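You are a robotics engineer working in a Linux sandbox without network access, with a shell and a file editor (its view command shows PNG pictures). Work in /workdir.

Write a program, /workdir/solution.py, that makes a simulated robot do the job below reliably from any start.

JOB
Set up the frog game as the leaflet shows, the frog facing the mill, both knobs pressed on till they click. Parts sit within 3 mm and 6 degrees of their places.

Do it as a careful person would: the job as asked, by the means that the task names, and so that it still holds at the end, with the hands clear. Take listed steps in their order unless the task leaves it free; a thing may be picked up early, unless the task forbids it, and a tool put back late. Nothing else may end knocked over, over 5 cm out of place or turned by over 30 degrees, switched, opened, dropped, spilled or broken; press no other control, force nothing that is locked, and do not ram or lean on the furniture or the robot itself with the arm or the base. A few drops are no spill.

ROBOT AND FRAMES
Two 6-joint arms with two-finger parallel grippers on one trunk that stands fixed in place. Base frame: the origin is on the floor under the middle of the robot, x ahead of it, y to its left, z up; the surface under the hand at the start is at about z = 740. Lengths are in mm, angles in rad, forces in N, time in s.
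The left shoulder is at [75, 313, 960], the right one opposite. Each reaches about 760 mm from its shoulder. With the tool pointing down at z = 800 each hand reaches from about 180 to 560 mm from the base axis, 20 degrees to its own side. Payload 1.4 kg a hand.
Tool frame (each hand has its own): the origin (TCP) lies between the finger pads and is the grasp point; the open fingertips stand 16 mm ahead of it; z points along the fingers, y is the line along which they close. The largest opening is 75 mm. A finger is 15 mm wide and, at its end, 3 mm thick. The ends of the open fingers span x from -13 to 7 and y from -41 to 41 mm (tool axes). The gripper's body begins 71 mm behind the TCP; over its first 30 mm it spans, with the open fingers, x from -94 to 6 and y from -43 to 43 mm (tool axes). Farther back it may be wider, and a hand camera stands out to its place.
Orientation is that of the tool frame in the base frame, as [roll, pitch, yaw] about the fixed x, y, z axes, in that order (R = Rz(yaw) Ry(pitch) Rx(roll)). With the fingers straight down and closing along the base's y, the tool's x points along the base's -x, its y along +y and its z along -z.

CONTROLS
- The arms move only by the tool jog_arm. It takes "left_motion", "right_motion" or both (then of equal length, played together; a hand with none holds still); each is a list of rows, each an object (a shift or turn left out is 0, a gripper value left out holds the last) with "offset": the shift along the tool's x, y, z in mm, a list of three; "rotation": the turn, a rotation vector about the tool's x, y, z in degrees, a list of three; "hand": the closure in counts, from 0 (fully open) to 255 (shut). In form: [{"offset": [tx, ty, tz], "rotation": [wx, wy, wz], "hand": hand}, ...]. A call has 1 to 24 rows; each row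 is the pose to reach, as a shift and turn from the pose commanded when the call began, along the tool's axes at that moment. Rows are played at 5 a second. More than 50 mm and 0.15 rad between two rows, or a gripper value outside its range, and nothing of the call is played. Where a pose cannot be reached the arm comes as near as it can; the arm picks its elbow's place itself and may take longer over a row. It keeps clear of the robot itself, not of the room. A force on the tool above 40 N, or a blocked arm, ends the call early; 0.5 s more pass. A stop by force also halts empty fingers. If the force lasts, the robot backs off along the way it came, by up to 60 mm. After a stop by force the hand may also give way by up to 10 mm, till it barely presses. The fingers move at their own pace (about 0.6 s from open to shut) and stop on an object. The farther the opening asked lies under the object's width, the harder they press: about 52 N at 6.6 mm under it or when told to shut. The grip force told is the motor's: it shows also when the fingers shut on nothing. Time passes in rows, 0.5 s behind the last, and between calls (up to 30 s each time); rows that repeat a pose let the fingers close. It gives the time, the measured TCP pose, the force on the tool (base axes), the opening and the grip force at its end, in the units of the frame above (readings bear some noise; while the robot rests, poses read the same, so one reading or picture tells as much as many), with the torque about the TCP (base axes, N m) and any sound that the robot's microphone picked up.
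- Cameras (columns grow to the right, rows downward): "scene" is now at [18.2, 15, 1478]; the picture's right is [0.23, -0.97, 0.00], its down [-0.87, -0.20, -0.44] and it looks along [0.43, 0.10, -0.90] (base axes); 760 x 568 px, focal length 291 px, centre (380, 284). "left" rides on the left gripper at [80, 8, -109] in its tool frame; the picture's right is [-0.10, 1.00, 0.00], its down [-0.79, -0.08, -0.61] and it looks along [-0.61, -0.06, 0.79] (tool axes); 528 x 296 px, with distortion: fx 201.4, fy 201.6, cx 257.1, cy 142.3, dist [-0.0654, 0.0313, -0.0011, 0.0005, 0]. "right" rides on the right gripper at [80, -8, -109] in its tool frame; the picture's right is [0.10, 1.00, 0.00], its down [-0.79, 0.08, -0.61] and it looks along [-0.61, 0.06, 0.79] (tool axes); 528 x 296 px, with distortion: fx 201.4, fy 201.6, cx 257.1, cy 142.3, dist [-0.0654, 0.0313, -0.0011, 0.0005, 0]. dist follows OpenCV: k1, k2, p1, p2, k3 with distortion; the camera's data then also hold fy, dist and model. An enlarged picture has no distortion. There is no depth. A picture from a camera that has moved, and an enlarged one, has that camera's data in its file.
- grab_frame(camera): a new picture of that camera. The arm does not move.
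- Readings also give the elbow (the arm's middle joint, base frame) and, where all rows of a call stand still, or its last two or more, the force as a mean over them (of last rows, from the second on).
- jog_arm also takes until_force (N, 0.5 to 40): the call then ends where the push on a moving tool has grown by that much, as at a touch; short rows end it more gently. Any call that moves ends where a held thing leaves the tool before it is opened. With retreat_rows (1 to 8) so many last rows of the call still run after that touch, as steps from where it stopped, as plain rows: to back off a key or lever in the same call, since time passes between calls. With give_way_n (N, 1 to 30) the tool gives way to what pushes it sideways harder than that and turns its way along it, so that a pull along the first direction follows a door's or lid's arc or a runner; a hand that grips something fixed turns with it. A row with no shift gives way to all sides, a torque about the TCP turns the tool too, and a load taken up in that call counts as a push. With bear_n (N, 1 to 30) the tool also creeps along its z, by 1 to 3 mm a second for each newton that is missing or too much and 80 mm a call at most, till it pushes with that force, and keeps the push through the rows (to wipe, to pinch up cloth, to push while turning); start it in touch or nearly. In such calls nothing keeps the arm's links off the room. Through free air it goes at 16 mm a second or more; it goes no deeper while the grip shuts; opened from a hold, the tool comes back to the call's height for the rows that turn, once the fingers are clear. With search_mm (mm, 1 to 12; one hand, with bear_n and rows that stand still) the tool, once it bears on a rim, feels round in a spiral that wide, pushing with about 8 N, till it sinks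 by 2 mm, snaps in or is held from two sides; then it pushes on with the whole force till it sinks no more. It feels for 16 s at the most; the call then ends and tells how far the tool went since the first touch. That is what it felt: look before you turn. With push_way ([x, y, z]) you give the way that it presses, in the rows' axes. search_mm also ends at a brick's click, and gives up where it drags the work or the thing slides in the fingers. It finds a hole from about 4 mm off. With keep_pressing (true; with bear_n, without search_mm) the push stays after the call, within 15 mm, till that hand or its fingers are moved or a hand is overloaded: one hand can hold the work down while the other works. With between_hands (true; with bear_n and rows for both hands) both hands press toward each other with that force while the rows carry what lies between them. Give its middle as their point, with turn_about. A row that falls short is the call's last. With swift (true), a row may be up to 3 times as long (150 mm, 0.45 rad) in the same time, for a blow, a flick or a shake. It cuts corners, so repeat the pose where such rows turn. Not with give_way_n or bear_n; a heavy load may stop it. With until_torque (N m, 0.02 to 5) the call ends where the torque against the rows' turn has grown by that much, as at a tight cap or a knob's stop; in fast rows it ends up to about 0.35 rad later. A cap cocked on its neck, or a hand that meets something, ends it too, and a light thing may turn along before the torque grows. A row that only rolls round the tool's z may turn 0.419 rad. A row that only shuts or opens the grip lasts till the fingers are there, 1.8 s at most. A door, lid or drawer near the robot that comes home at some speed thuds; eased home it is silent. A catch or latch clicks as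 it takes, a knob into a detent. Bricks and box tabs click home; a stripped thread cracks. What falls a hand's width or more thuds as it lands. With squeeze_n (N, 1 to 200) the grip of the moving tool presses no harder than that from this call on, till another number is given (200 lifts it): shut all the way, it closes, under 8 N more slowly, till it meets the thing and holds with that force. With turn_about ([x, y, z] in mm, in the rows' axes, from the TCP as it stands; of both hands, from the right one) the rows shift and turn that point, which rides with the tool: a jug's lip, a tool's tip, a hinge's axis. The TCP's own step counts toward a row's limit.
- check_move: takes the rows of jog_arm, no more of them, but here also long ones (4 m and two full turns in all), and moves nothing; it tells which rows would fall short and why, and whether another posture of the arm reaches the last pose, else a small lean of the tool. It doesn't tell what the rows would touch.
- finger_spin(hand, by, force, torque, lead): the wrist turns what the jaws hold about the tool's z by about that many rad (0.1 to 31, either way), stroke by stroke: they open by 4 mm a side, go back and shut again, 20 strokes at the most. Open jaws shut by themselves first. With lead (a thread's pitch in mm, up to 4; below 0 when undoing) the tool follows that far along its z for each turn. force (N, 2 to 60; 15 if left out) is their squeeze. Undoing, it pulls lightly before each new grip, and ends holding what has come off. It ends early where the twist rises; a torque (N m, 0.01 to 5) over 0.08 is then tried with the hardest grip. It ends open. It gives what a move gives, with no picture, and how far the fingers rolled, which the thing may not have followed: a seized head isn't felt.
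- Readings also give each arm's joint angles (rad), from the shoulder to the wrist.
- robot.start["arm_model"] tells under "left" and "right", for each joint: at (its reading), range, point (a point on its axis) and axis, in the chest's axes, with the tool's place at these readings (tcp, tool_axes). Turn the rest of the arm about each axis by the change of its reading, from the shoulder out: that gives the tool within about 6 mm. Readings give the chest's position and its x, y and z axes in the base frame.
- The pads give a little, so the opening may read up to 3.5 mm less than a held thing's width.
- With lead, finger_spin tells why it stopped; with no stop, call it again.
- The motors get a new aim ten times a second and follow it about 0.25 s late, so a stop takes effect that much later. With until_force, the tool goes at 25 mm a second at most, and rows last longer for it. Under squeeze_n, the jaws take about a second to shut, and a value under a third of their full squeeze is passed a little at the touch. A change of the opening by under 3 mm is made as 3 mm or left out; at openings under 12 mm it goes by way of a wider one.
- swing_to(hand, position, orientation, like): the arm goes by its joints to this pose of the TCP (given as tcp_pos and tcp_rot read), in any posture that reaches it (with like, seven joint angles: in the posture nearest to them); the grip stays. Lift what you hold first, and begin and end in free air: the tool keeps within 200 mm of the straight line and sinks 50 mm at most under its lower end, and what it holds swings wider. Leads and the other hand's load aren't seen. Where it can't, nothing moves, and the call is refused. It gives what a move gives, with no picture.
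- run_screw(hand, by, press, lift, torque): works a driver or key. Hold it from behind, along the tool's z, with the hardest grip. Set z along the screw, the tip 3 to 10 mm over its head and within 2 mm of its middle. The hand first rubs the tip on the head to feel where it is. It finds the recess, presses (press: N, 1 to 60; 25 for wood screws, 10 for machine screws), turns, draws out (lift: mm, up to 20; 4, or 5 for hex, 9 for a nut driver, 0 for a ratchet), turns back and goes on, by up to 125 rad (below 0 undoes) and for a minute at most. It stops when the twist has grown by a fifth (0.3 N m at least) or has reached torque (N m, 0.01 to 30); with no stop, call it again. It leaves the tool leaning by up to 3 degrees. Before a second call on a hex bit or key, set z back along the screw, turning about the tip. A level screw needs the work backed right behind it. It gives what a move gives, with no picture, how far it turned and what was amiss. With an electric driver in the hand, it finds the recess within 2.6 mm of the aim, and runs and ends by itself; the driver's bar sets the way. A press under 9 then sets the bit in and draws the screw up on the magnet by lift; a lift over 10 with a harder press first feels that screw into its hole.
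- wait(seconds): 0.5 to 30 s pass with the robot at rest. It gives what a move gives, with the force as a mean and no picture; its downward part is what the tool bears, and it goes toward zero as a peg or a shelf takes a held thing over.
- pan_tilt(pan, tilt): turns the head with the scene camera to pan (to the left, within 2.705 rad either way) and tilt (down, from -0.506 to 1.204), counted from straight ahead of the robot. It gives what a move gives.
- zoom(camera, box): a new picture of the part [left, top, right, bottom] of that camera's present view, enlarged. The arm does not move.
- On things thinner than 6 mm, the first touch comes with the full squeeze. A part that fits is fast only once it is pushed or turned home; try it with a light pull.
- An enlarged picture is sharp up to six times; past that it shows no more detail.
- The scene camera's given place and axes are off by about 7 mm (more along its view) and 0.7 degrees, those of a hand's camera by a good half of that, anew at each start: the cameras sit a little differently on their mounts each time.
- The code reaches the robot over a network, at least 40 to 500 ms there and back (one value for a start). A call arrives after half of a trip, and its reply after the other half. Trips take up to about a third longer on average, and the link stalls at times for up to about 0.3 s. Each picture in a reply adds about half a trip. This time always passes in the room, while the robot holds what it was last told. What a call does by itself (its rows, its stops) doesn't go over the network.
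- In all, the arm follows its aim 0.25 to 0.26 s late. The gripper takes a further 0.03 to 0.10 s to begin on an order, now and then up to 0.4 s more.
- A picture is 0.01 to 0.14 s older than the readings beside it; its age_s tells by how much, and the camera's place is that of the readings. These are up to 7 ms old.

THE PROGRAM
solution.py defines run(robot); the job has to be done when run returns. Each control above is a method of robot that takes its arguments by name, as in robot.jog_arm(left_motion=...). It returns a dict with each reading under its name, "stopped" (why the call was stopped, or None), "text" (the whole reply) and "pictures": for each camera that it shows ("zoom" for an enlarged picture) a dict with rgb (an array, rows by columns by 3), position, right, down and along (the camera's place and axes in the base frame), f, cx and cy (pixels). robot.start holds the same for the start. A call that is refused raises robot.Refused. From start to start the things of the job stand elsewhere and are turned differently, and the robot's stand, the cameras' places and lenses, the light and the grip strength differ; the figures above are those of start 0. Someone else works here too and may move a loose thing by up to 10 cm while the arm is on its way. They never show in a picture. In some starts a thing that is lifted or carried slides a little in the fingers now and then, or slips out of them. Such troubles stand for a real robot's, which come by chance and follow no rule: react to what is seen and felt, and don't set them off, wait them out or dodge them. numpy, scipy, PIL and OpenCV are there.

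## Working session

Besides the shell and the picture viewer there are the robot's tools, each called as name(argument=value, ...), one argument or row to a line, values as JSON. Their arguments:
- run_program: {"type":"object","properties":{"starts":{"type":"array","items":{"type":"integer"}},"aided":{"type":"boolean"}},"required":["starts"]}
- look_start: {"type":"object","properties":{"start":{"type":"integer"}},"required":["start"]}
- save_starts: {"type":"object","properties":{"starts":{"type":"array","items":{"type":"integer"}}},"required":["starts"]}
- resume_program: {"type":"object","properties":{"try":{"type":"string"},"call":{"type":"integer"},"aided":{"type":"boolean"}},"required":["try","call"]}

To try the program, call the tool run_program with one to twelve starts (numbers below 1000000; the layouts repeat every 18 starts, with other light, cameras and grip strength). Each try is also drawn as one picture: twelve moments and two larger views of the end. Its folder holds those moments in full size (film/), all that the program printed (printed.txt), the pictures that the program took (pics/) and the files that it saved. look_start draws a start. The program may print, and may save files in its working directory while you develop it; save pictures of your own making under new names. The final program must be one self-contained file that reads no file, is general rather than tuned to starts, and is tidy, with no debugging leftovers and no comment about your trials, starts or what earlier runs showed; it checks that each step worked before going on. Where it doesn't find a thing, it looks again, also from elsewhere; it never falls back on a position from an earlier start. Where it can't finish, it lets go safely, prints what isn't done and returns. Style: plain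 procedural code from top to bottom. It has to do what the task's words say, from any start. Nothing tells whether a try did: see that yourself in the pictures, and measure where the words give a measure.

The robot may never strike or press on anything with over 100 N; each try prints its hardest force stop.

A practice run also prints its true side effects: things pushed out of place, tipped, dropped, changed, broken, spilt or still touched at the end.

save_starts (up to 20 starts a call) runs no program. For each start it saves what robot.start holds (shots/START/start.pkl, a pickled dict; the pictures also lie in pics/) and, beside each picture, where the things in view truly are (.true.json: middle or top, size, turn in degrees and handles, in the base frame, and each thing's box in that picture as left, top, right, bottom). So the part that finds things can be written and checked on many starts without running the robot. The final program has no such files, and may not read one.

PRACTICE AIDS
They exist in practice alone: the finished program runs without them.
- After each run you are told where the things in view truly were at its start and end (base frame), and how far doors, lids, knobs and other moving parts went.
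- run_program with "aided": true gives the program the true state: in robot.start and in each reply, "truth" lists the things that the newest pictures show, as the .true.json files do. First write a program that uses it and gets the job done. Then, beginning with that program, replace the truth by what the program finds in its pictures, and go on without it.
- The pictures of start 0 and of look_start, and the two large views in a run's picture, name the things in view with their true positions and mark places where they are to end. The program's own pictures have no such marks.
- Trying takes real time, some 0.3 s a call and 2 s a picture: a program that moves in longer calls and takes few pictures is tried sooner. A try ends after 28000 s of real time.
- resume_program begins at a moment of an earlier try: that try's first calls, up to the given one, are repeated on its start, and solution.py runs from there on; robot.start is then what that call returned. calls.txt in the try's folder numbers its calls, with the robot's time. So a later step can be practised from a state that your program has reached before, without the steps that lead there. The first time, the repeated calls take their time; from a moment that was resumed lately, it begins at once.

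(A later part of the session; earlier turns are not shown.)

```bash
cd /workdir; cat src/a_geo.py src/b_parts.py src/c_vis.py
```

```text
import cv2
import numpy as np
from scipy.spatial import ConvexHull
from scipy.spatial.transform import Rotation

# ---------------------------------------------------------------- poses (4 x 4, mm)

X, Y, Z = np.eye(3)
ORIGIN = np.zeros(3)


def pose(position=(0, 0, 0), rotation=None):
    result = np.eye(4)
    result[:3, 3] = position
    if rotation is not None:
        result[:3, :3] = rotation
    return result


def turn(vector):
    return cv2.Rodrigues(np.array(vector, float))[0]


def turn_vector(rotation):
    return Rotation.from_matrix(rotation[:3, :3]).as_rotvec()


def rot_x(angle):
    return turn((angle, 0, 0))


def rot_y(angle):
    return turn((0, angle, 0))


def rot_z(angle):
    return turn((0, 0, angle))


def inverse(frame):
    return pose(-frame[:3, :3].T @ frame[:3, 3], frame[:3, :3].T)


def apply(frame, points):
    return np.asarray(points, float) @ frame[:3, :3].T + frame[:3, 3]


def motion(twist, pivot):
    """The rigid motion that turns by twist[3:] about the pivot and shifts by twist[:3]."""
    rotation = turn(twist[3:])
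    return pose(pivot + np.asarray(twist[:3]) - rotation @ pivot, rotation)


def shifted(frame, shift):
    return pose(shift) @ frame


def unit(vector):
    return vector / (np.linalg.norm(vector, axis=-1, keepdims=True) + 1e-12)


def heading(frame):
    return np.arctan2(frame[1, 0], frame[0, 0])


def wrapped(angle, period=2 * np.pi):
    return (angle + period / 2) % period - period / 2


# ---------------------------------------------------------------- solids: unions of convex pieces

def box(xs, ys, zs):
    return np.array([(x, y, z) for x in xs for y in ys for z in zs], float)


def prism(outline, axis, ends):
    """A convex outline drawn out along the axis (0, 1 or 2)."""
    return np.vstack([np.insert(np.array(outline, float), axis, end, axis=1) for end in ends])


def lathe(profile, axis=2, sides=24):
    """A convex body of revolution from (radius, height) pairs."""
    angles = (np.arange(sides) + 0.5) * 2 * np.pi / sides
    ring = np.c_[np.cos(angles), np.sin(angles)]
    return np.vstack([prism(ring * radius, axis, [height]) for radius, height in profile])


def ellipsoid(centre, radii, pitch=0.0, sides=14):
    latitudes = np.linspace(-1.35, 1.35, sides // 2)
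    ball = lathe(np.c_[np.cos(latitudes), np.sin(latitudes)], sides=sides) * (1 + 3 / sides ** 2)
    return apply(pose(centre, rot_y(pitch)), ball * radii)


def mirrored(piece, axis=1):
    return [piece, piece * np.where(np.arange(3) == axis, -1, 1)]


def face_planes(hull):
    _, first = np.unique(np.round(hull.equations * [50, 50, 50, 5]) + 0.0, axis=0, return_index=True)
    return hull.equations[first]


def depth_in(shape, points):
    """How far each point lies inside the solid; below zero, about how far outside."""
    planes = shape["planes"]
    outside = np.maximum.reduceat(points @ planes[:, :3].T + planes[:, 3], shape["starts"], axis=1)
    return -outside.min(axis=1)


def solid(pieces, spacing=2.0, colour="dark", smooth=False):
    """Planes for hiding and touching, edge samples for fitting, and skin samples for colour and clearance."""
    hulls = [ConvexHull(piece) for piece in pieces]
    planes = [face_planes(hull) for hull in hulls]
    corners = np.vstack([hull.points[hull.vertices] for hull in hulls])
    shape = {"planes": np.vstack(planes), "starts": np.cumsum([0] + [len(p) for p in planes[:-1]]),
             "pieces": [hull.points[hull.vertices] for hull in hulls], "corners": corners,
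             "middle": (corners.min(0) + corners.max(0)) / 2, "colour": colour, "smooth": smooth}
    shape["half"] = np.ptp(corners, axis=0) / 2
    shape["radius"] = np.linalg.norm(corners - shape["middle"], axis=1).max()
    edges, skin = [], []
    dice = np.random.default_rng(0)
    for hull in hulls:
        for i, (triangle, neighbours) in enumerate(zip(hull.simplices, hull.neighbors)):
            normal, ends = hull.equations[i, :3], hull.points[triangle]
            area = np.linalg.norm(np.cross(ends[1] - ends[0], ends[2] - ends[0])) / 2
            for weights in dice.dirichlet([1, 1, 1], int(area / (2.5 * spacing) ** 2 + dice.random())):
                skin.append(np.r_[weights @ ends, normal])
            for k, j in enumerate(neighbours):
                other = hull.equations[j, :3]
                if j > i and normal @ other < 0.9995:
                    a, b = np.delete(ends, k, axis=0)
                    count = max(1, int(round(np.linalg.norm(b - a) / spacing)))
                    edges += [np.r_[a + (b - a) * (n + 0.5) / count, unit(b - a), normal, other] for n in range(count)]
    edges, skin = np.array(edges), np.array(skin)
    point, one, two = edges[:, :3], edges[:, 6:9], edges[:, 9:]
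    facing = np.sum(one * two, axis=1, keepdims=True)
    seam = np.zeros(len(edges), bool)
    for a, b in ((one, two), (two, one)):
        seam |= depth_in(shape, point + 0.2 * a + 0.1 * unit(facing * a - b)) > 0
    shape["edges"] = edges[~seam]
    shape["skin"] = skin[depth_in(shape, skin[:, :3] + 0.2 * skin[:, 3:]) < 0]
    return shape


def hidden(points, eye, bodies, shrink=0.12):
    """Which points the bodies, a list of (shape, pose), hide from the eye."""
    result = np.zeros(len(points), bool)
    rays = points - eye
    lengths = np.sum(rays * rays, axis=1)
    for shape, frame in bodies:
        middle = apply(frame, shape["middle"]) - eye
        nearest = np.clip(rays @ middle / lengths, 0, 1)[:, None] * rays
        near = np.flatnonzero(~result & (np.linalg.norm(nearest - middle, axis=1) < shape["radius"] + 3))
        if len(near):
            planes = shape["planes"]
            room = -(planes[:, :3] @ apply(inverse(frame), eye) + planes[:, 3] + shrink)
            rate = rays[near] @ frame[:3, :3] @ planes[:, :3].T
            rate[np.abs(rate) < 1e-9] = 1e-9
            crossing = room / rate
            enter = np.maximum.reduceat(np.where(rate < 0, crossing, 0), shape["starts"], axis=1)
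            leave = np.minimum.reduceat(np.where(rate > 0, crossing, 1), shape["starts"], axis=1)
            result[near] = (np.maximum(enter, 0) < np.minimum(leave, 1)).any(axis=1)
    return result


# ---------------------------------------------------------------- the game's parts

TABLE = 740.0
BOARD_HEIGHT = 34.0
BOARD_HALF = (122.0, 162.0)
POST_X, POST_Y, FROG_X, MILL_X, HOLE_X, HOLE_Y = 102.0, 142.0, 44.0, -58.0, -40.0, 86.0
TALL, SHORT, POST_DEPTH = 100.0, 58.0, 16.0


def board_shape():
    """The board, its origin in the middle of its top, x toward its back. Its edges are the rims of that top."""
    shape = solid([box((-BOARD_HALF[0], BOARD_HALF[0]), (-BOARD_HALF[1], BOARD_HALF[1]), (-BOARD_HEIGHT, 0))], 6)
    square = np.array([(1, 1), (-1, 1), (-1, -1), (1, -1)])
    angles = np.arange(24) * np.pi / 12
    rims = [(square * BOARD_HALF)[::-1], square * (26.7, 22.7) + (FROG_X, 0), square * (22.7, 32.7) + (MILL_X, 0)]
    rims += [square * 12.6 + corner * (POST_X, POST_Y) for corner in square]
    rims += [square * (9.7, 6.7) + (HOLE_X, y + leg) for y in (-HOLE_Y, HOLE_Y) for leg in (-26, 26)]
    rims += [np.c_[np.cos(angles), np.sin(angles)] * radius + (x, y)
             for x, radius in ((45, 19.2), (HOLE_X, 17.2)) for y in (-HOLE_Y, HOLE_Y)]
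    edges = []
    for rim in rims:
        for a, b in zip(rim, np.roll(rim, -1, axis=0)):
            length, along = np.linalg.norm(b - a), unit(b - a)
            count = max(1, int(length / (6 if length > 100 else 2.5)))
            edges += [np.r_[a + (b - a) * (n + 0.5) / count, 0, along, 0, Z, -along[1], along[0], 0] for n in range(count)]
    shape.update(edges=np.array(edges), colour="pale", holes={"pieces": [prism(rim, 2, [0]) for rim in rims[1:]]})
    return shape


def resting_poses(shapes, twins, weight_at):
    """The poses in which a part can rest on the level z = 0, the upright one first."""
    hull = ConvexHull(np.vstack([shape["corners"] for shape in shapes]))
    rests = [pose((0, 0, -hull.min_bound[2]))]
    for plane in face_planes(hull):
        if not any(rest[2, :3] @ twin[:3, :3] @ plane[:3] < -0.95 for rest in rests for twin in twins):
            rest = pose((0, 0, -plane[3]), Rotation.align_vectors([-Z], [plane[:3]])[0].as_matrix())
            corners, weight = apply(rest, hull.points), apply(rest, weight_at)
            stand = ConvexHull(corners[corners[:, 2] < 0.5, :2], qhull_options="QJ").equations
            if (stand[:, :2] @ weight[:2] + stand[:, 2]).max() < -0.1 * weight[2]:
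                rests.append(rest)
    return rests


def kind_of(shapes, places, grips, turns=1, foot=None, hull=None, twins=None):
    """A kind of part.

    places: where its origin belongs, in the board's frame. grips: (point, closing line, width, dislike).
    turns or twins: the turns that leave it unchanged. foot: half the size of all that goes into the board,
    and the size of one leg of it.
    """
    twins = twins or [pose(rotation=rot_z(2 * np.pi * k / turns)) for k in range(turns)]
    hull = hull or shapes[0]
    return {"shapes": shapes, "hull": hull, "colour": shapes[0]["colour"], "twins": twins, "foot": foot,
            "places": [pose(place) for place in places], "grips": grips,
            "points": np.vstack([hull["edges"][:, :3], hull["skin"][:, :3]]),
            "rests": resting_poses(shapes, twins, hull["skin"][:, :3].mean(axis=0))}


def frog_kind():
    ring = lathe([(3.7, 0)], sides=8)
    hip, knee, ankle = ring + (-10.3, 14.3, 32), ring + (-15.4, 17.9, 21), ring + (-17.5, 16.9, 11)
    trunk = [ellipsoid((2.8, 0, 27.4), (24.7, 19.8, 16.7), 0.37, 16), ellipsoid((-11.9, 0, 53), (14.7, 18.9, 6.5), 0.54, 16),
             ellipsoid((-17.7, 0, 35.4), (17.6, 19.2, 4.7), 0.06, 16)]
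    pairs = [ellipsoid((-8.2, 11.1, 58.5), (5.5, 5.5, 5.5), sides=10), ellipsoid((13.7, 16.5, 18.5), (13.2, 6.4, 9.2), sides=12),
             ellipsoid((-20.9, 16.2, 12.7), (5.9, 5.6, 2.7), sides=10), np.vstack([hip, knee]), np.vstack([knee, ankle])]
    base = box((-26, 26), (-22, 22), (0, 11))
    shapes = [solid(trunk + [piece for pair in pairs for piece in mirrored(pair)], 2, "green", True), solid([base], 1.5),
              solid([ellipsoid((-15.9, 0, 43.6), (11, 15.4, 8.3), sides=12)], 2, "red", True)]
    outline = [(26, 11), (26, 34), (-6, 65), (-25, 62), (-35, 35), (-26, 11)]
    grips = [((0, 0, 31), Y, 39, 0), ((-8, 0, 38), Y, 39, 0.6), ((-12, 0, 50), Y, 38, 3), ((0, 0, 8), X, 52, 5)]
    return kind_of(shapes, [(FROG_X, 0, -9)], grips, foot=((26, 22), (52, 44)), hull=solid([base, prism(outline, 1, (-20, 20))], 3))


def mill_kind():
    stem = prism([(-10.9, 12), (10.9, 12), (9.5, 31), (-9.5, 31)], 1, (24, 30))
    prong = prism([(3.7, 31), (9.5, 31), (8.4, 46), (6.1, 46), (3.7, 41.6)], 1, (24, 30))
    pieces = [box((-22, 22), (-32, 32), (0, 12))] + mirrored(stem) + [p for half in mirrored(prong, 0) for p in mirrored(half)]
    shapes = [solid(pieces, 1.5, "red"), solid([box((-15, 15), (-21, 21), (12, 12.2))], 1.5)]
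    grips = [((0, 0, 28), Y, 60, 0), ((0, 0, 36), Y, 60, 0.4), ((0, 27, 30), Y, 6, 1.5), ((0, 27, 32), X, 19, 2.5),
             ((0, 0, 13), X, 44, 2)]
    return kind_of(shapes, [(MILL_X, 0, -9)], grips, 2, ((22, 32), (44, 64)))


def wheel_kind():
    plates = [box((-17.2, 17.2), (-21, 21), (-1.7, 1.7)) @ rot_y(angle) for angle in (np.pi / 4, -np.pi / 4)]
    axle = lathe([(2.5, -33), (2.5, 33)], 1, 12)
    twins = [pose(rotation=rot_z(flip) @ rot_y(k * np.pi / 2)) for flip in (0, np.pi) for k in range(4)]
    grips = [((0, 0, 6), X, 27, 0), ((0, 0, 8), Y, 42, 3)]
    return kind_of([solid(plates, 1.5, "yellow"), solid([axle], 1.5, "dark", True)], [(MILL_X, 0, 24.5)], grips, twins=twins,
                   hull=solid([box((-13.4, 13.4), (-21, 21), (-13.4, 13.4)), axle], 2))


def bridge_kind():
    angles = np.linspace(0, np.pi, 17)
    arch = [prism([(r * np.cos(a), 22 + r * np.sin(a)) for r in (20, 32) for a in ends], 0, (-9, 9))
            for ends in zip(angles, angles[1:])]
    grips = [((0, 0, 47), X, 18, 0), ((0, 15, 43), X, 18, 0.4), ((0, 0, 24), Y, 64, 2), ((0, 26, 21), Y, 12, 3),
             ((0, 0, 31), Y, 64, 5)]
    return kind_of([solid(arch + mirrored(box((-9, 9), (20, 32), (0, 22))), 2, "blue")],
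                   [(HOLE_X, y, -9) for y in (HOLE_Y, -HOLE_Y)], grips, 2, ((9, 32), (18, 12)))


def post_kind(height, x):
    bar = np.vstack([box((3.5, 12), (3.5, 12), (0, height - 2.2)), box((4.9, 12), (4.9, 12), [height])])
    core = box((-6.1, 6.1), (-6.1, 6.1), (0, height))
    pegs = [lathe([(4, height), (4, height + 7.5), (3.2, height + 9)], sides=16)] if x > 0 else []
    shapes = [solid([core] + [p for half in mirrored(bar, 0) for p in mirrored(half)], 2, "brown")]
    shapes += [solid([peg], 1, "pale", True) for peg in pegs]
    grips = [((0, 0, z), Y, 24, abs(z - 42) / 60) for z in np.arange(height - 8, 30, -12.0)] + [((0, 0, height / 4), Y, 24, 2)]
    return kind_of(shapes, [(x, y, -POST_DEPTH) for y in (-POST_Y, POST_Y)], grips, 4, ((12, 12), (24, 24)),
                   solid([box((-12, 12), (-12, 12), (0, height))] + pegs, 3))


def back_panel_kind():
    """Its writing is on the side toward -x."""
    top = [(y, 94 - 16 * (y / 135) ** 2) for y in np.linspace(-135, 135, 13)]
    grips = [((0, y, z), X, 6, (y / 70) ** 2 + (75 - z) / 30) for y in (-105, -80, -55, -30, 0, 30, 55, 80, 105) for z in (72, 58)]
    return kind_of([solid([prism([(-135, 0), (135, 0)] + top, 0, (-3, 3))], 3, "green")], [(POST_X, 0, 0)], grips)


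def side_panel_kind():
    outline = [(-95, 0), (95, 0), (95, 78), (77, 78), (-95, 38)]
    grips = [((x, 0, 46 + 0.23 * x), Y, 6, ((x - 10) / 60) ** 2) for x in (-60, -40, -20, 0, 20, 40)]
    return kind_of([solid([prism(outline, 1, (-3, 3))], 3, "green")], [(0, y, 0) for y in (-POST_Y, POST_Y)], grips)


def knob_kind():
    pieces = [lathe([(12, 0), (12, 15.4)]), lathe([(12.5, 15.4), (13.6, 19.4), (12.3, 23.3), (8.9, 29)])]
    grips = [((0, 0, 18), Y, 27, 0), ((0, 0, 24), Y, 27, 2)]
    return kind_of([solid(pieces, 1.5, "red")], [(POST_X, y, TALL - POST_DEPTH) for y in (POST_Y, -POST_Y)], grips, 24,
                   hull=solid([lathe([(12, 0), (13.6, 19), (9, 29)], sides=12)], 3))


BOARD = board_shape()
RACK = solid([box((x - 12, x + 12), (-78, 78), (0, 27)) for x in (-60, 60)], 4)
KINDS = {"frog": frog_kind(), "mill": mill_kind(), "wheel": wheel_kind(), "bridge": bridge_kind(),
         "tall post": post_kind(TALL, POST_X), "short post": post_kind(SHORT, -POST_X),
         "back panel": back_panel_kind(), "side panel": side_panel_kind(), "knob": knob_kind()}
# ---------------------------------------------------------------- pictures and fitting

def view_of(picture, gains=1.0):
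    axes = np.column_stack([picture["right"], picture["down"], picture["along"]])
    left, _, right = np.linalg.svd(axes)
    rgb = cv2.GaussianBlur(np.asarray(picture["rgb"], np.float32) * np.float32(gains / 255), (0, 0), 0.7)
    return {"rgb": rgb, "pose": pose(picture["position"], left @ right), "f": picture["f"],
            "centre": np.array([picture["cx"], picture["cy"]]) - 0.5, "size": np.array(rgb.shape[1::-1]), "maps": {}}


def project(view, points):
    local = (np.asarray(points, float) - view["pose"][:3, 3]) @ view["pose"][:3, :3]
    depth = np.maximum(local[..., 2:], 1.0)
    return view["centre"] + view["f"] * local[..., :2] / depth, local[..., 2]


def in_picture(view, points, margin=3):
    pixels, depth = project(view, points)
    return (depth > 15) & (pixels > margin).all(axis=-1) & (pixels < view["size"] - 1 - margin).all(axis=-1)


def on_level(view, pixels, height):
    """Where the rays through these pixels meet a level plane."""
    flat = (np.asarray(pixels, float) - view["centre"]) / view["f"]
    rays = np.concatenate([flat, np.ones(flat.shape[:-1] + (1,))], axis=-1) @ view["pose"][:3, :3].T
    eye = view["pose"][:3, 3]
    return eye + rays * (height - eye[2]) / np.minimum(rays[..., 2:], -1e-3)


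def sample(image, pixels):
    grid = np.asarray(pixels, np.float32).reshape(-1, pixels.shape[-2], 2)
    values = cv2.remap(image, grid, None, cv2.INTER_LINEAR, borderMode=cv2.BORDER_REPLICATE)
    return values.reshape(pixels.shape[:-1] + image.shape[2:])


def ramp(value, low, high):
    return np.clip((value - low) / (high - low), 0, 1)


def likeness(view, colour):
    """How much each pixel looks like a colour, from 0 to 1."""
    if colour not in view["maps"]:
        r, g, b = np.moveaxis(view["rgb"], 2, 0)
        top = np.maximum(np.maximum(r, g), b) + 0.04
        if colour == "red":
            value = ramp((r - np.maximum(g, b)) / top, 0.25, 0.5) * ramp(np.abs(g - b) / top, 0.24, 0.14)
        elif colour == "green":
            value = ramp((g - np.maximum(r, b)) / top, 0.06, 0.2)
        elif colour == "blue":
            value = ramp((b - r) / top, 0.25, 0.5) * ramp((b - g) / top, 0.08, 0.2)
        elif colour == "yellow":
            value = ramp((g - b) / top, 0.33, 0.52) * ramp(g / (r + 0.02), 0.62, 0.74) * ramp((r - g) / top, -0.1, -0.02)
        elif colour == "brown":
            value = ramp((r - b) / top, 0.25, 0.45) * ramp((r - g) / top, 0.1, 0.2) * ramp((g - b) / top, 0.03, 0.12)
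        elif colour == "pale":
            value = ramp((r - b) / top, 0.03, 0.13) * ramp(r, 0.3, 0.75)
        else:
            value = ramp(top, 0.42, 0.16)
        view["maps"][colour] = value.astype(np.float32)
    return view["maps"][colour]


def silhouette(view, bodies, corner=(0, 0), size=None):
    """The pixels that the bodies cover, in a window of the picture or in all of it."""
    mask = np.zeros((view["size"] if size is None else size)[::-1], np.uint8)
    for shape, frame in bodies:
        for piece in shape["pieces"]:
            pixels, depth = project(view, apply(frame, piece))
            if (depth > 15).sum() > 2:
                outline = np.clip(pixels[depth > 15] - corner, -5000, 5000)
                cv2.fillConvexPoly(mask, cv2.convexHull((outline * 16).astype(np.int32)), 1, shift=4)
    return mask


def seen_edges(view, bodies, index, others, most=400):
    """One body's visible edge samples: points, outward normals in the picture, and whether each is on the outline."""
    shape, frame = bodies[index]
    edges, eye = shape["edges"], view["pose"][:3, 3]
    sight = unit(apply(inverse(frame), eye) - edges[:, :3])
    one, two = np.sum(edges[:, 6:9] * sight, axis=1), np.sum(edges[:, 9:] * sight, axis=1)
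    sharp = np.sum(edges[:, 6:9] * edges[:, 9:], axis=1) < (-1 if shape["smooth"] else 0.75)
    outline = one * two < 0
    if shape is BOARD:
        keep, outline = one > 0.05, np.ones(len(edges), bool)
    else:
        keep = outline | (sharp & (np.minimum(one, two) > 0.08))
    points = apply(frame, edges[:, :3])
    keep = np.flatnonzero(keep & in_picture(view, points))
    keep = keep[::1 + len(keep) // (2 * most)]
    points, edges, outline = points[keep], edges[keep], outline[keep]
    pixels, depth = project(view, points)
    along = project(view, points + 0.1 * edges[:, 3:6] @ frame[:3, :3].T)[0] - pixels
    normals = unit(along[:, ::-1] * [1, -1])
    outward = edges[:, 9:] if shape is BOARD else edges[:, 6:9] + edges[:, 9:]
    normals *= np.sign(np.sum(normals * (project(view, points + 0.1 * outward @ frame[:3, :3].T)[0] - pixels), axis=1))[:, None]
    keep = np.linalg.norm(along, axis=1) * depth / view["f"] > 0.025
    keep &= ~hidden(points, eye, others, shrink=-0.7)
    keep &= ~hidden(points, eye, bodies)
    if shape is not BOARD:
        beyond = points + (normals @ view["pose"][:3, :2].T) * 0.8
        outline &= ~hidden(beyond + unit(beyond - eye) * 300, eye, [(shape, frame)])
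    keep = np.flatnonzero(keep)
    keep = keep[np.linspace(0, len(keep) - 1, min(most, len(keep))).astype(int)]
    return points[keep], normals[keep], outline[keep]


def pixel_rates(view, points, pivot):
    """How the points' pixels change with a twist about the pivot: (points, 2, 6)."""
    axes = view["pose"][:3, :3]
    local = (points - view["pose"][:3, 3]) @ axes
    shift = view["f"] / local[:, 2, None, None] * (axes.T[None, :2] - local[:, :2, None] / local[:, 2, None, None] * axes[:, 2])
    return np.concatenate([shift, np.cross((points - pivot)[:, None], shift)], axis=2)


def slope_maps(view, colour, blur):
    """Per pixel at this blur: the slope of the colour's likeness, and how edges run (twice their normal's angle)."""
    key = (colour, blur)
    if key not in view["maps"]:
        if "runs" not in view["maps"]:
            level = view["rgb"].mean(axis=2) + 0.12
            dx, dy = (cv2.Sobel(view["rgb"], -1, *order, scale=1 / 8) / level[..., None] for order in ((1, 0), (0, 1)))
            runs = np.dstack([np.sum(dx * dx - dy * dy, axis=2), np.sum(2 * dx * dy, axis=2)])
            view["maps"]["runs"] = runs / (np.linalg.norm(runs, axis=2, keepdims=True) + 0.006)
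        soft = cv2.GaussianBlur(likeness(view, colour), (0, 0), blur)
        slope = np.dstack([cv2.Sobel(soft, -1, *order, scale=-2.5 * blur / 8) for order in ((1, 0), (0, 1))])
        view["maps"][key] = np.dstack([slope, cv2.GaussianBlur(view["maps"]["runs"], (0, 0), blur) * (0.3 + 0.12 * blur)])
    return view["maps"][key]


def rough_fit(views, bodies, spread, pivot):
    """Annealed random search for the twist that lays the bodies' edges on the pictures' edges."""
    dice = np.random.default_rng(1)
    terms = []
    for view, others in views:
        for index, (shape, _) in enumerate(bodies):
            points, normals, outline = seen_edges(view, bodies, index, others, 160)
            if len(points) > 3:
                doubled = np.c_[normals[:, 0] ** 2 - normals[:, 1] ** 2, 2 * normals[:, 0] * normals[:, 1]]
                terms.append((view, shape["colour"], points, np.c_[normals * outline[:, None], doubled].astype(np.float32)))
    if not terms:
        return np.zeros(6)
    reach = max(np.sqrt(np.mean(np.sum((pixel_rates(t[0], t[2], pivot) @ spread) ** 2, axis=(1, 2)))) for t in terms)
    blurs = [b for b in (12.0, 8.0, 5.0, 3.0, 2.0) if b < reach / 2.2] + [1.3]
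    trials = dice.normal(size=(1500, 6)) * dice.uniform(0.2, 1.3, (1500, 1))
    for blur in blurs:
        for step in (1.0, 0.45):
            twists = trials @ spread.T
            rotations = Rotation.from_rotvec(twists[:, 3:]).as_matrix()
            score = 0
            for view, colour, points, directions in terms:
                moved = (points - pivot) @ rotations.transpose(0, 2, 1) + (pivot + twists[:, None, :3])
                values = sample(slope_maps(view, colour, blur), project(view, moved)[0])
                score = score + np.einsum("tpk,pk->t", values, directions)
            score = score / sum(len(t[2]) for t in terms) - 0.004 * np.sum(trials ** 2, axis=1)
            best = trials[np.argsort(-score)[:25]]
            # New trials scatter widely in the directions that hardly move the pixels.
            rates = np.vstack([(pixel_rates(t[0], t[2], pivot) @ spread).reshape(-1, 6) for t in terms])
            scatter = np.linalg.cholesky(np.linalg.inv(rates.T @ rates / len(rates) / (0.5 * step * blur) ** 2 + 4 * np.eye(6)))
            trials = np.vstack([best, np.repeat(best, 16, axis=0) + dice.normal(size=(400, 6)) @ scatter.T])
    return spread @ best[0]


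def edge_offsets(view, shape, pixels, normals, outline, reach):
    """Along each normal, the three strongest edges: their offsets in pixels and their strengths."""
    steps = np.arange(-reach - 1, reach + 1.01, 0.5)
    line = pixels[:, None] + steps[:, None] * normals[:, None]
    along = (normals[:, ::-1] * [1, -1])[:, None]
    colours = sum(sample(view["rgb"], line + k * along) for k in (-1.5, 0, 1.5)) / 3
    change = colours[:, 2:] - colours[:, :-2]
    size = np.linalg.norm(change, axis=2)
    contrast = size / (colours[:, 1:-1].mean(axis=2) + 0.12)
    strength = contrast ** 2 / (contrast ** 2 + 0.06 ** 2)
    like = likeness(view, shape["colour"])
    fall = sample(like, line - 2 * normals[:, None]) - sample(like, line + 2 * normals[:, None])
    strength *= np.where(outline[:, None], np.clip(0.45 + 1.2 * fall[:, 1:-1], 0.05, 1), 0.7)
    before, here, after = size[:, :-2], size[:, 1:-1], size[:, 2:]
    strength = strength[:, 1:-1] * ((here > before) & (here >= after))
    offsets = steps[2:-2] + 0.25 * np.clip((before - after) / np.minimum(before + after - 2 * here, -1e-9), -1, 1)
    order = np.argsort(-strength, axis=1)[:, :3]
    return np.take_along_axis(offsets, order, 1), np.take_along_axis(strength, order, 1)


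def fit(views, bodies, spread, pivot, rough=True):
    """Moves the bodies together till their edges lie on those of the views, a list of (view, bodies in the way).

    spread (6 x 6) turns unit noise into the twists about the pivot that are to be expected.
    Returns the motion, the share of edge samples that found their edge, and the twist's covariance.
    """
    twist = rough_fit(views, bodies, spread, pivot) if rough else np.zeros(6)
    prior = np.linalg.inv(spread @ spread.T)
    share, knowledge = 0.0, prior
    for reach, widths in ((5, (2.5, 1.8, 1.3)), (3, (1.2, 0.9, 0.7)), (3, (0.7, 0.6, 0.6))):
        moved = [(shape, motion(twist, pivot) @ frame) for shape, frame in bodies]
        rates, offsets, strengths, weights = [], [], [], []
        for view, others in views:
            for index, (shape, _) in enumerate(moved):
                points, normals, outline = seen_edges(view, moved, index, others)
                if len(points):
                    found = edge_offsets(view, shape, project(view, points)[0], normals, outline, reach)
                    rates.append(np.einsum("pk,pkj->pj", normals, pixel_rates(view, points, pivot + twist[:3])))
                    offsets.append(found[0])
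                    strengths.append(found[1])
                    weights.append(np.full(len(points), min(1.0, 60 / len(points))))
        if sum(map(len, rates)) < 12:
            return np.eye(4), 0.0, np.linalg.inv(prior)
        rates, offsets, strengths, weights = map(np.concatenate, (rates, offsets, strengths, weights))
        change = np.zeros(6)
        for width in np.repeat(widths, 2):
            misses = offsets - (rates @ change)[:, None]
            belief = strengths * np.exp(-0.5 * (misses / width) ** 2)
            belief /= belief.sum(axis=1, keepdims=True) + 0.12
            weight = weights / min(width, 1.0) ** 2
            knowledge = prior + rates.T @ (rates * (weight * belief.sum(axis=1))[:, None])
            change = np.linalg.solve(knowledge, rates.T @ (weight * np.sum(belief * offsets, axis=1)) - prior @ twist)
        twist = np.r_[twist[:3] + change[:3], turn_vector(turn(change[3:]) @ turn(twist[3:]))]
        misses = offsets - (rates @ change)[:, None]
        share = np.mean(np.max(np.minimum(2.5 * strengths, 1) * np.exp(-0.5 * (misses / 0.9) ** 2), axis=1))
    return motion(twist, pivot), share, np.linalg.inv(knowledge)


def spread_of(shift, degrees, frame=None):
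    """Expected shifts and turns along a frame's axes (those of the base if there is none)."""
    axes = np.eye(3) if frame is None else frame[:3, :3]
    return np.kron(np.eye(2), axes) * np.r_[np.ones(3) * shift, np.ones(3) * np.radians(degrees)]
```

```bash
cd /workdir; cat src/d_kin.py src/e_arm.py
```

```text
# ---------------------------------------------------------------- the arms' geometry

SIDES = {"left": 1.0, "right": -1.0}
OTHER = {"left": "right", "right": "left"}
UPPER_ARM, FOREARM, FOREARM_BEND = 264.0, np.hypot(245, 60), np.arctan2(60, 245)
WRIST_LINK, TOOL_LENGTH, TOOL_OFFSET = 74.0, 166.3, 44.0
JOINT_LOW = np.array([-2.58, -1.535, 0.035, -1.535, -1.535, -2.059])
JOINT_HIGH = np.array([2.58, 2.059, 3.054, 1.535, 1.535, 2.059])
LEVEL_TOOL = np.array([[0, 0, 1.0], [0, 1, 0], [-1, 0, 0]])
# An arm's errors: 6 joint offsets, the flex of 4 joints under gravity, and twists of its foot and of its camera's mount.
ERROR_MEAN = np.r_[np.zeros(6), -0.001, -0.003, -0.004, -0.018, 0, 0, 0, 0, -0.016, 0, np.zeros(6)]
ERROR_SIZE = np.r_[0.008, 0.012, 0.016, 0.035, 0.02, 0.016, 0.0015, 0.002, 0.0025, 0.009,
                   12, 7, 4, 0.005, 0.006, 0.012, 2.5, 2.5, 2.5, 0.007, 0.007, 0.007]


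def shoulder(hand):
    return np.array([60.0, 300.0 * SIDES[hand], 960.0])


def joints_for(hand, tool, offsets=0.0):
    """Joint angles for one tool pose or many, and the slack to the nearest limit of reach or joint (about mm)."""
    x, y, z = np.moveaxis(tool[..., :3, 3] - TOOL_LENGTH * tool[..., :3, 2] - TOOL_OFFSET * tool[..., :3, 0] - shoulder(hand), -1, 0)
    pan = np.arctan2(y, x)
    ahead = np.cos(pan) * tool[..., 0, 2] + np.sin(pan) * tool[..., 1, 2]
    across = np.cos(pan)[..., None] * tool[..., 1, :3] - np.sin(pan)[..., None] * tool[..., 0, :3]
    pitch = np.arctan2(-tool[..., 2, 2], ahead)
    out, up = np.hypot(x, y) - 20 - WRIST_LINK * np.cos(pitch), z + WRIST_LINK * np.sin(pitch)
    span = np.hypot(out, up)
    bend = np.arccos(np.clip((span ** 2 - UPPER_ARM ** 2 - FOREARM ** 2) / (2 * UPPER_ARM * FOREARM), -1, 1))
    lift = np.arctan2(out, up) - np.arctan2(FOREARM * np.sin(bend), UPPER_ARM + FOREARM * np.cos(bend))
    elbow = bend + FOREARM_BEND
    joints = np.stack([pan, lift, elbow, pitch + np.pi / 2 - lift - elbow, np.arcsin(np.clip(across[..., 2], -1, 1)),
                       np.arctan2(across[..., 0], across[..., 1])], axis=-1) - offsets
    return joints, np.minimum(UPPER_ARM + FOREARM - span, 150 * np.minimum(joints - JOINT_LOW, JOINT_HIGH - joints).min(axis=-1))


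def arm_chain(hand, joints):
    """The places of the shoulder, elbow, and both wrist joints, and the tool's pose."""
    pan, lift, elbow, pitch, yaw, roll = joints
    slopes = np.array([np.pi / 2, lift, lift + elbow - FOREARM_BEND, lift + elbow + pitch])
    links = np.c_[np.sin(slopes) * np.cos(pan), np.sin(slopes) * np.sin(pan), np.cos(slopes)]
    points = shoulder(hand) + np.cumsum(links * np.array([[20], [UPPER_ARM], [FOREARM], [WRIST_LINK]]), axis=0)
    axes = rot_z(pan) @ rot_y(slopes[3] - np.pi / 2) @ rot_z(yaw) @ rot_x(roll) @ LEVEL_TOOL
    return points, pose(points[3] + TOOL_LENGTH * axes[:, 2] + TOOL_OFFSET * axes[:, 0], axes)


def joint_rates(hand, joints):
    """The tool's twist for each joint's turn (6 x 6)."""
    points, tool = arm_chain(hand, joints)
    across = rot_z(joints[0])[:, 1]
    axes = np.array([Z, across, across, across, np.cross(unit(points[3] - points[2]), across), tool[:3, 2]])
    on_axes = np.vstack([shoulder(hand), points, points[3]])
    return np.vstack([np.cross(axes, tool[:3, 3] - on_axes).T, axes.T])


def gravity_torques(hand, joints):
    """The torque (N m) that holds the arm's weight at the four joints from the shoulder to the wrist."""
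    points, tool = arm_chain(hand, joints)
    middles = np.vstack([(points[:3] + points[1:]) / 2, points[3] + 45 * tool[:3, 2]])
    weights = 0.00981 * np.array([1.4, 1.0, 0.45, 1.1])
    across = np.array([-np.sin(joints[0]), np.cos(joints[0]), 0])
    axes = np.array([across, across, across, np.cross(unit(points[3] - points[2]), across)])
    levers = np.array([weights[k:] @ (middles[k:] - points[k]) for k in range(4)])
    return axes[:, 0] * levers[:, 1] - axes[:, 1] * levers[:, 0]


def joint_errors(errors, torques):
    return errors[:6] + np.r_[0, errors[6:10] * torques, 0]


def erring_tool(hand, joints, errors, torques):
    """Where the tool truly is at these joint readings, given the arm's errors."""
    return motion(errors[10:16], shoulder(hand)) @ arm_chain(hand, joints + joint_errors(errors, torques))[1]


def twist_between(start, end):
    """The twist about the start's origin that takes one pose to the other."""
    return np.r_[end[:3, 3] - start[:3, 3], turn_vector(end[:3, :3] @ start[:3, :3].T)]


def upright_tool(position, yaw, lean):
    """The tool with its closing line level, heading along yaw, its fingers leaning forward from straight down."""
    return pose(position, rot_z(yaw) @ rot_y(-lean) @ np.diag([-1.0, 1.0, -1.0]))


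def finger_shape(side, spacing):
    """A finger in the tool's axes with the jaws shut; each cut is (z, back x, inner y, outer y)."""
    cuts = [(16, -3.5, 0, 2.6), (-10, -27, 0.9, 7.4), (-36, -50, 1.8, 16.5), (-55, -90, 2.5, 23.5), (-70, -92, 3, 24)]
    slices = [box((back, 7), (side * inner, side * outer), [z]) for z, back, inner, outer in cuts]
    return solid([np.vstack(pair) for pair in zip(slices, slices[1:])], spacing)


def outer_points(shape):
    return np.vstack([shape["corners"], shape["edges"][:, :3], shape["skin"][:, :3]])


FINGERS = {side: finger_shape(side, 1.5) for side in (1, -1)}
FINGER_POINTS = {side: outer_points(finger_shape(side, 5)) for side in (1, -1)}
HAND_BODY = solid([box((-96, 8), (-45, 45), (-94, -68)), lathe([(32, -94), (32, -200)], sides=8) + (-TOOL_OFFSET, 0, 0),
                   box((-94, -70), (-16, 16), (-114, -94))], 9)
HAND_CAMERAS = {hand: solid([box((-20, 80), (4 * side, 12 * side), (-130, -120)),
                             apply(pose((88, 8 * side, -121), rot_y(-0.66)), box((-12, 12), (-13, 13), (-12, 12)))], 5)
                for hand, side in SIDES.items()}
BODY_POINTS = {hand: np.vstack([outer_points(HAND_BODY), outer_points(HAND_CAMERAS[hand])]) for hand in SIDES}
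LINKS = [solid([lathe([(radius, -30), (radius, length + 30)], sides=8)], 20)
         for radius, length in ((55, UPPER_ARM), (62, FOREARM), (42, WRIST_LINK))]
ROBOT_PLATE = (solid([box((-200, 160), (-420, 420), (TABLE, 900))], 50), np.eye(4))
LENS = np.array([80.0, 0.0, -109.0])
PAD = np.array([-2.0, 0.0, 4.0])
WIDEST = 75.0


def fingers_at(tool, opening):
    return [(shape, tool @ pose((0, side * opening / 2, 0))) for side, shape in FINGERS.items()]


def hand_points(hand, opening):
    return np.vstack([BODY_POINTS[hand]] + [points + side * opening / 2 * Y for side, points in FINGER_POINTS.items()])


def links_at(hand, joints):
    points = arm_chain(hand, joints)[0]
    across = rot_z(joints[0])[:, 1]
    return [(link, pose(a, np.column_stack([np.cross(across, unit(b - a)), across, unit(b - a)])))
            for link, a, b in zip(LINKS, points, points[1:])]

# ---------------------------------------------------------------- moving the arms

STIFFNESS = np.array([280.0, 290.0, 180.0, 11.5, 9.5, 11.0])  # of the joints, N m / rad
WORLD = {}
ARMS = {hand: {"errors": ERROR_MEAN, "doubt": np.diag(ERROR_SIZE ** 2), "sightings": [], "sag": np.zeros(6),
               "part": None, "leaving": None} for hand in SIDES}


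class Setback(Exception):
    """A step did not work; the text says why."""


def take_readings(reply):
    for hand, arm in ARMS.items():
        if hand + "_tcp_pos" in reply:
            arm["read"] = pose(reply[hand + "_tcp_pos"], Rotation.from_euler("xyz", reply[hand + "_tcp_rot"]).as_matrix())
            arm["joints"] = joints_for(hand, arm["read"])[0]
            arm["opening"], arm["force"] = reply[hand + "_grip_width"], np.array(reply[hand + "_wrist_force"])
            if arm["part"]:
                arm["part"]["pose"] = tool_at(hand) @ arm["hold"]
    return reply


def tool_at(hand, joints=None):
    """The tool's true pose at these joint readings, or at the present ones."""
    joints = ARMS[hand]["joints"] if joints is None else joints
    return erring_tool(hand, joints, ARMS[hand]["errors"], gravity_torques(hand, joints))


def reach(hand, tool):
    """Joint readings that put the tool roughly at this true pose, and their slack."""
    return joints_for(hand, ARMS[hand]["from foot"] @ tool, ARMS[hand]["errors"][:6])


def joints_at(hand, tool):
    """Joint readings that put the tool at this true pose."""
    rough = joints = reach(hand, tool)[0]
    for _ in range(2):
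        joints = rough - np.r_[0, ARMS[hand]["errors"][6:10] * gravity_torques(hand, joints), 0]
    return joints


def pushing(hand, tool, force=(0, 0, 0), point=None):
    """The joint aims with which the tool rests at a true pose while it pushes with a force at a point (or the TCP)."""
    joints, force = joints_at(hand, tool), np.asarray(force, float)
    wrench = np.r_[force, np.cross(np.zeros(3) if point is None else point - tool[:3, 3], force)]
    return joints + ARMS[hand]["sag"] + joint_rates(hand, joints).T @ wrench / 1000 / STIFFNESS


def hold_still(hand):
    """Names the arm's aim outright, since rows only count from the last aim."""
    arm = ARMS[hand]
    arm["aim"] = arm["read"]
    try:
        take_readings(WORLD["robot"].swing_to(hand=hand, position=arm["aim"][:3, 3].tolist(),
                                              orientation=Rotation.from_matrix(arm["aim"][:3, :3]).as_euler("xyz").tolist()))
    except WORLD["robot"].Refused:
        pass


def paced(hand, way, step):
    """Joint aims along a way from the arm's present aim, so close that the tool moves a step at most between two."""
    corners = np.array([joints_for(hand, ARMS[hand]["aim"])[0]] + list(way))
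    fine = np.vstack([corners[:1]] + [np.linspace(a, b, 2 + int(np.abs(b - a).max() / 0.05))[1:] for a, b in zip(corners, corners[1:])])
    tools = [arm_chain(hand, joints)[1] for joints in fine]
    twists = np.array([twist_between(a, b) for a, b in zip(tools, tools[1:])])
    lengths = np.maximum(np.linalg.norm(twists[:, :3], axis=1) / step, np.linalg.norm(twists[:, 3:], axis=1) / min(0.125, step / 220))
    marks = np.r_[0, np.cumsum(lengths + 1e-6)]
    stops = np.linspace(0, marks[-1], int(np.ceil(marks[-1])) + 1)[1:]
    return list(np.column_stack([np.interp(stops, marks, column) for column in fine.T]))


def play(aims, opening=None):
    """Plays lists of joint aims, one for each hand named, as rows; a stop is a setback."""
    count = max(len(rows) for rows in aims.values())
    for first in range(0, count, 24):
        motions = {}
        for hand, rows in aims.items():
            tools = [arm_chain(hand, rows[min(k, len(rows) - 1)])[1] for k in range(first, min(count, first + 24))]
            steps = [inverse(ARMS[hand]["aim"]) @ tool for tool in tools]
            grip = {} if opening is None else {"hand": int(np.clip((WIDEST - opening) / 0.294, 0, 255))}
            motions[hand + "_motion"] = [{"offset": step[:3, 3].tolist(), "rotation": np.degrees(turn_vector(step)).tolist(), **grip}
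                                         for step in steps]
            ARMS[hand]["aim"] = tools[-1]
        reply = take_readings(WORLD["robot"].jog_arm(**motions))
        WORLD["heard"] = WORLD.get("heard", "") + str(reply.get("heard") or "")
        if reply.get("heard"): log("HEARD", reply["heard"])
        if reply["stopped"]:
            for hand in aims:
                hold_still(hand)
            raise Setback("the arm stopped: %s" % reply["stopped"])


def straight(hand, tools, start=None):
    """The joint aims that take the tool in straight lines through these true poses."""
    way = []
    for a, b in zip([tool_at(hand) if start is None else start] + tools, tools):
        twist = twist_between(a, b)
        count = 1 + int(max(np.linalg.norm(twist[:3]) / 12, np.linalg.norm(twist[3:]) / 0.1))
        way += [pushing(hand, motion(twist * k / count, a[:3, 3]) @ a) for k in range(1, count + 1)]
    return way


def move(hand, tools, step=14.0, opening=None):
    play({hand: paced(hand, straight(hand, tools), step)}, opening)


def settle(hand, tool, within=1.2, points=((0, 0, 0), (0, 0, -60)), tries=4):
    """Makes up for the arm's sag till these points of the tool rest that near to where a true pose has them."""
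    arm, wanted = ARMS[hand], joints_at(hand, tool)
    for k in range(tries + 1):
        miss = np.linalg.norm(apply(tool_at(hand), points) - apply(tool, points), axis=1).max()
        if miss < within or k == tries:
            log("  settled", k, miss)
            return
        aim = joints_for(hand, arm["aim"])[0] + (0.9 if miss > 3 else 0.6) * (wanted - arm["joints"])
        arm["sag"] = np.clip(aim - wanted, -0.08, 0.08)
        play({hand: paced(hand, [wanted + arm["sag"]], 8)})


def set_fingers(hand, opening):
    play({hand: [joints_for(hand, ARMS[hand]["aim"])[0]] * 2}, opening)
```

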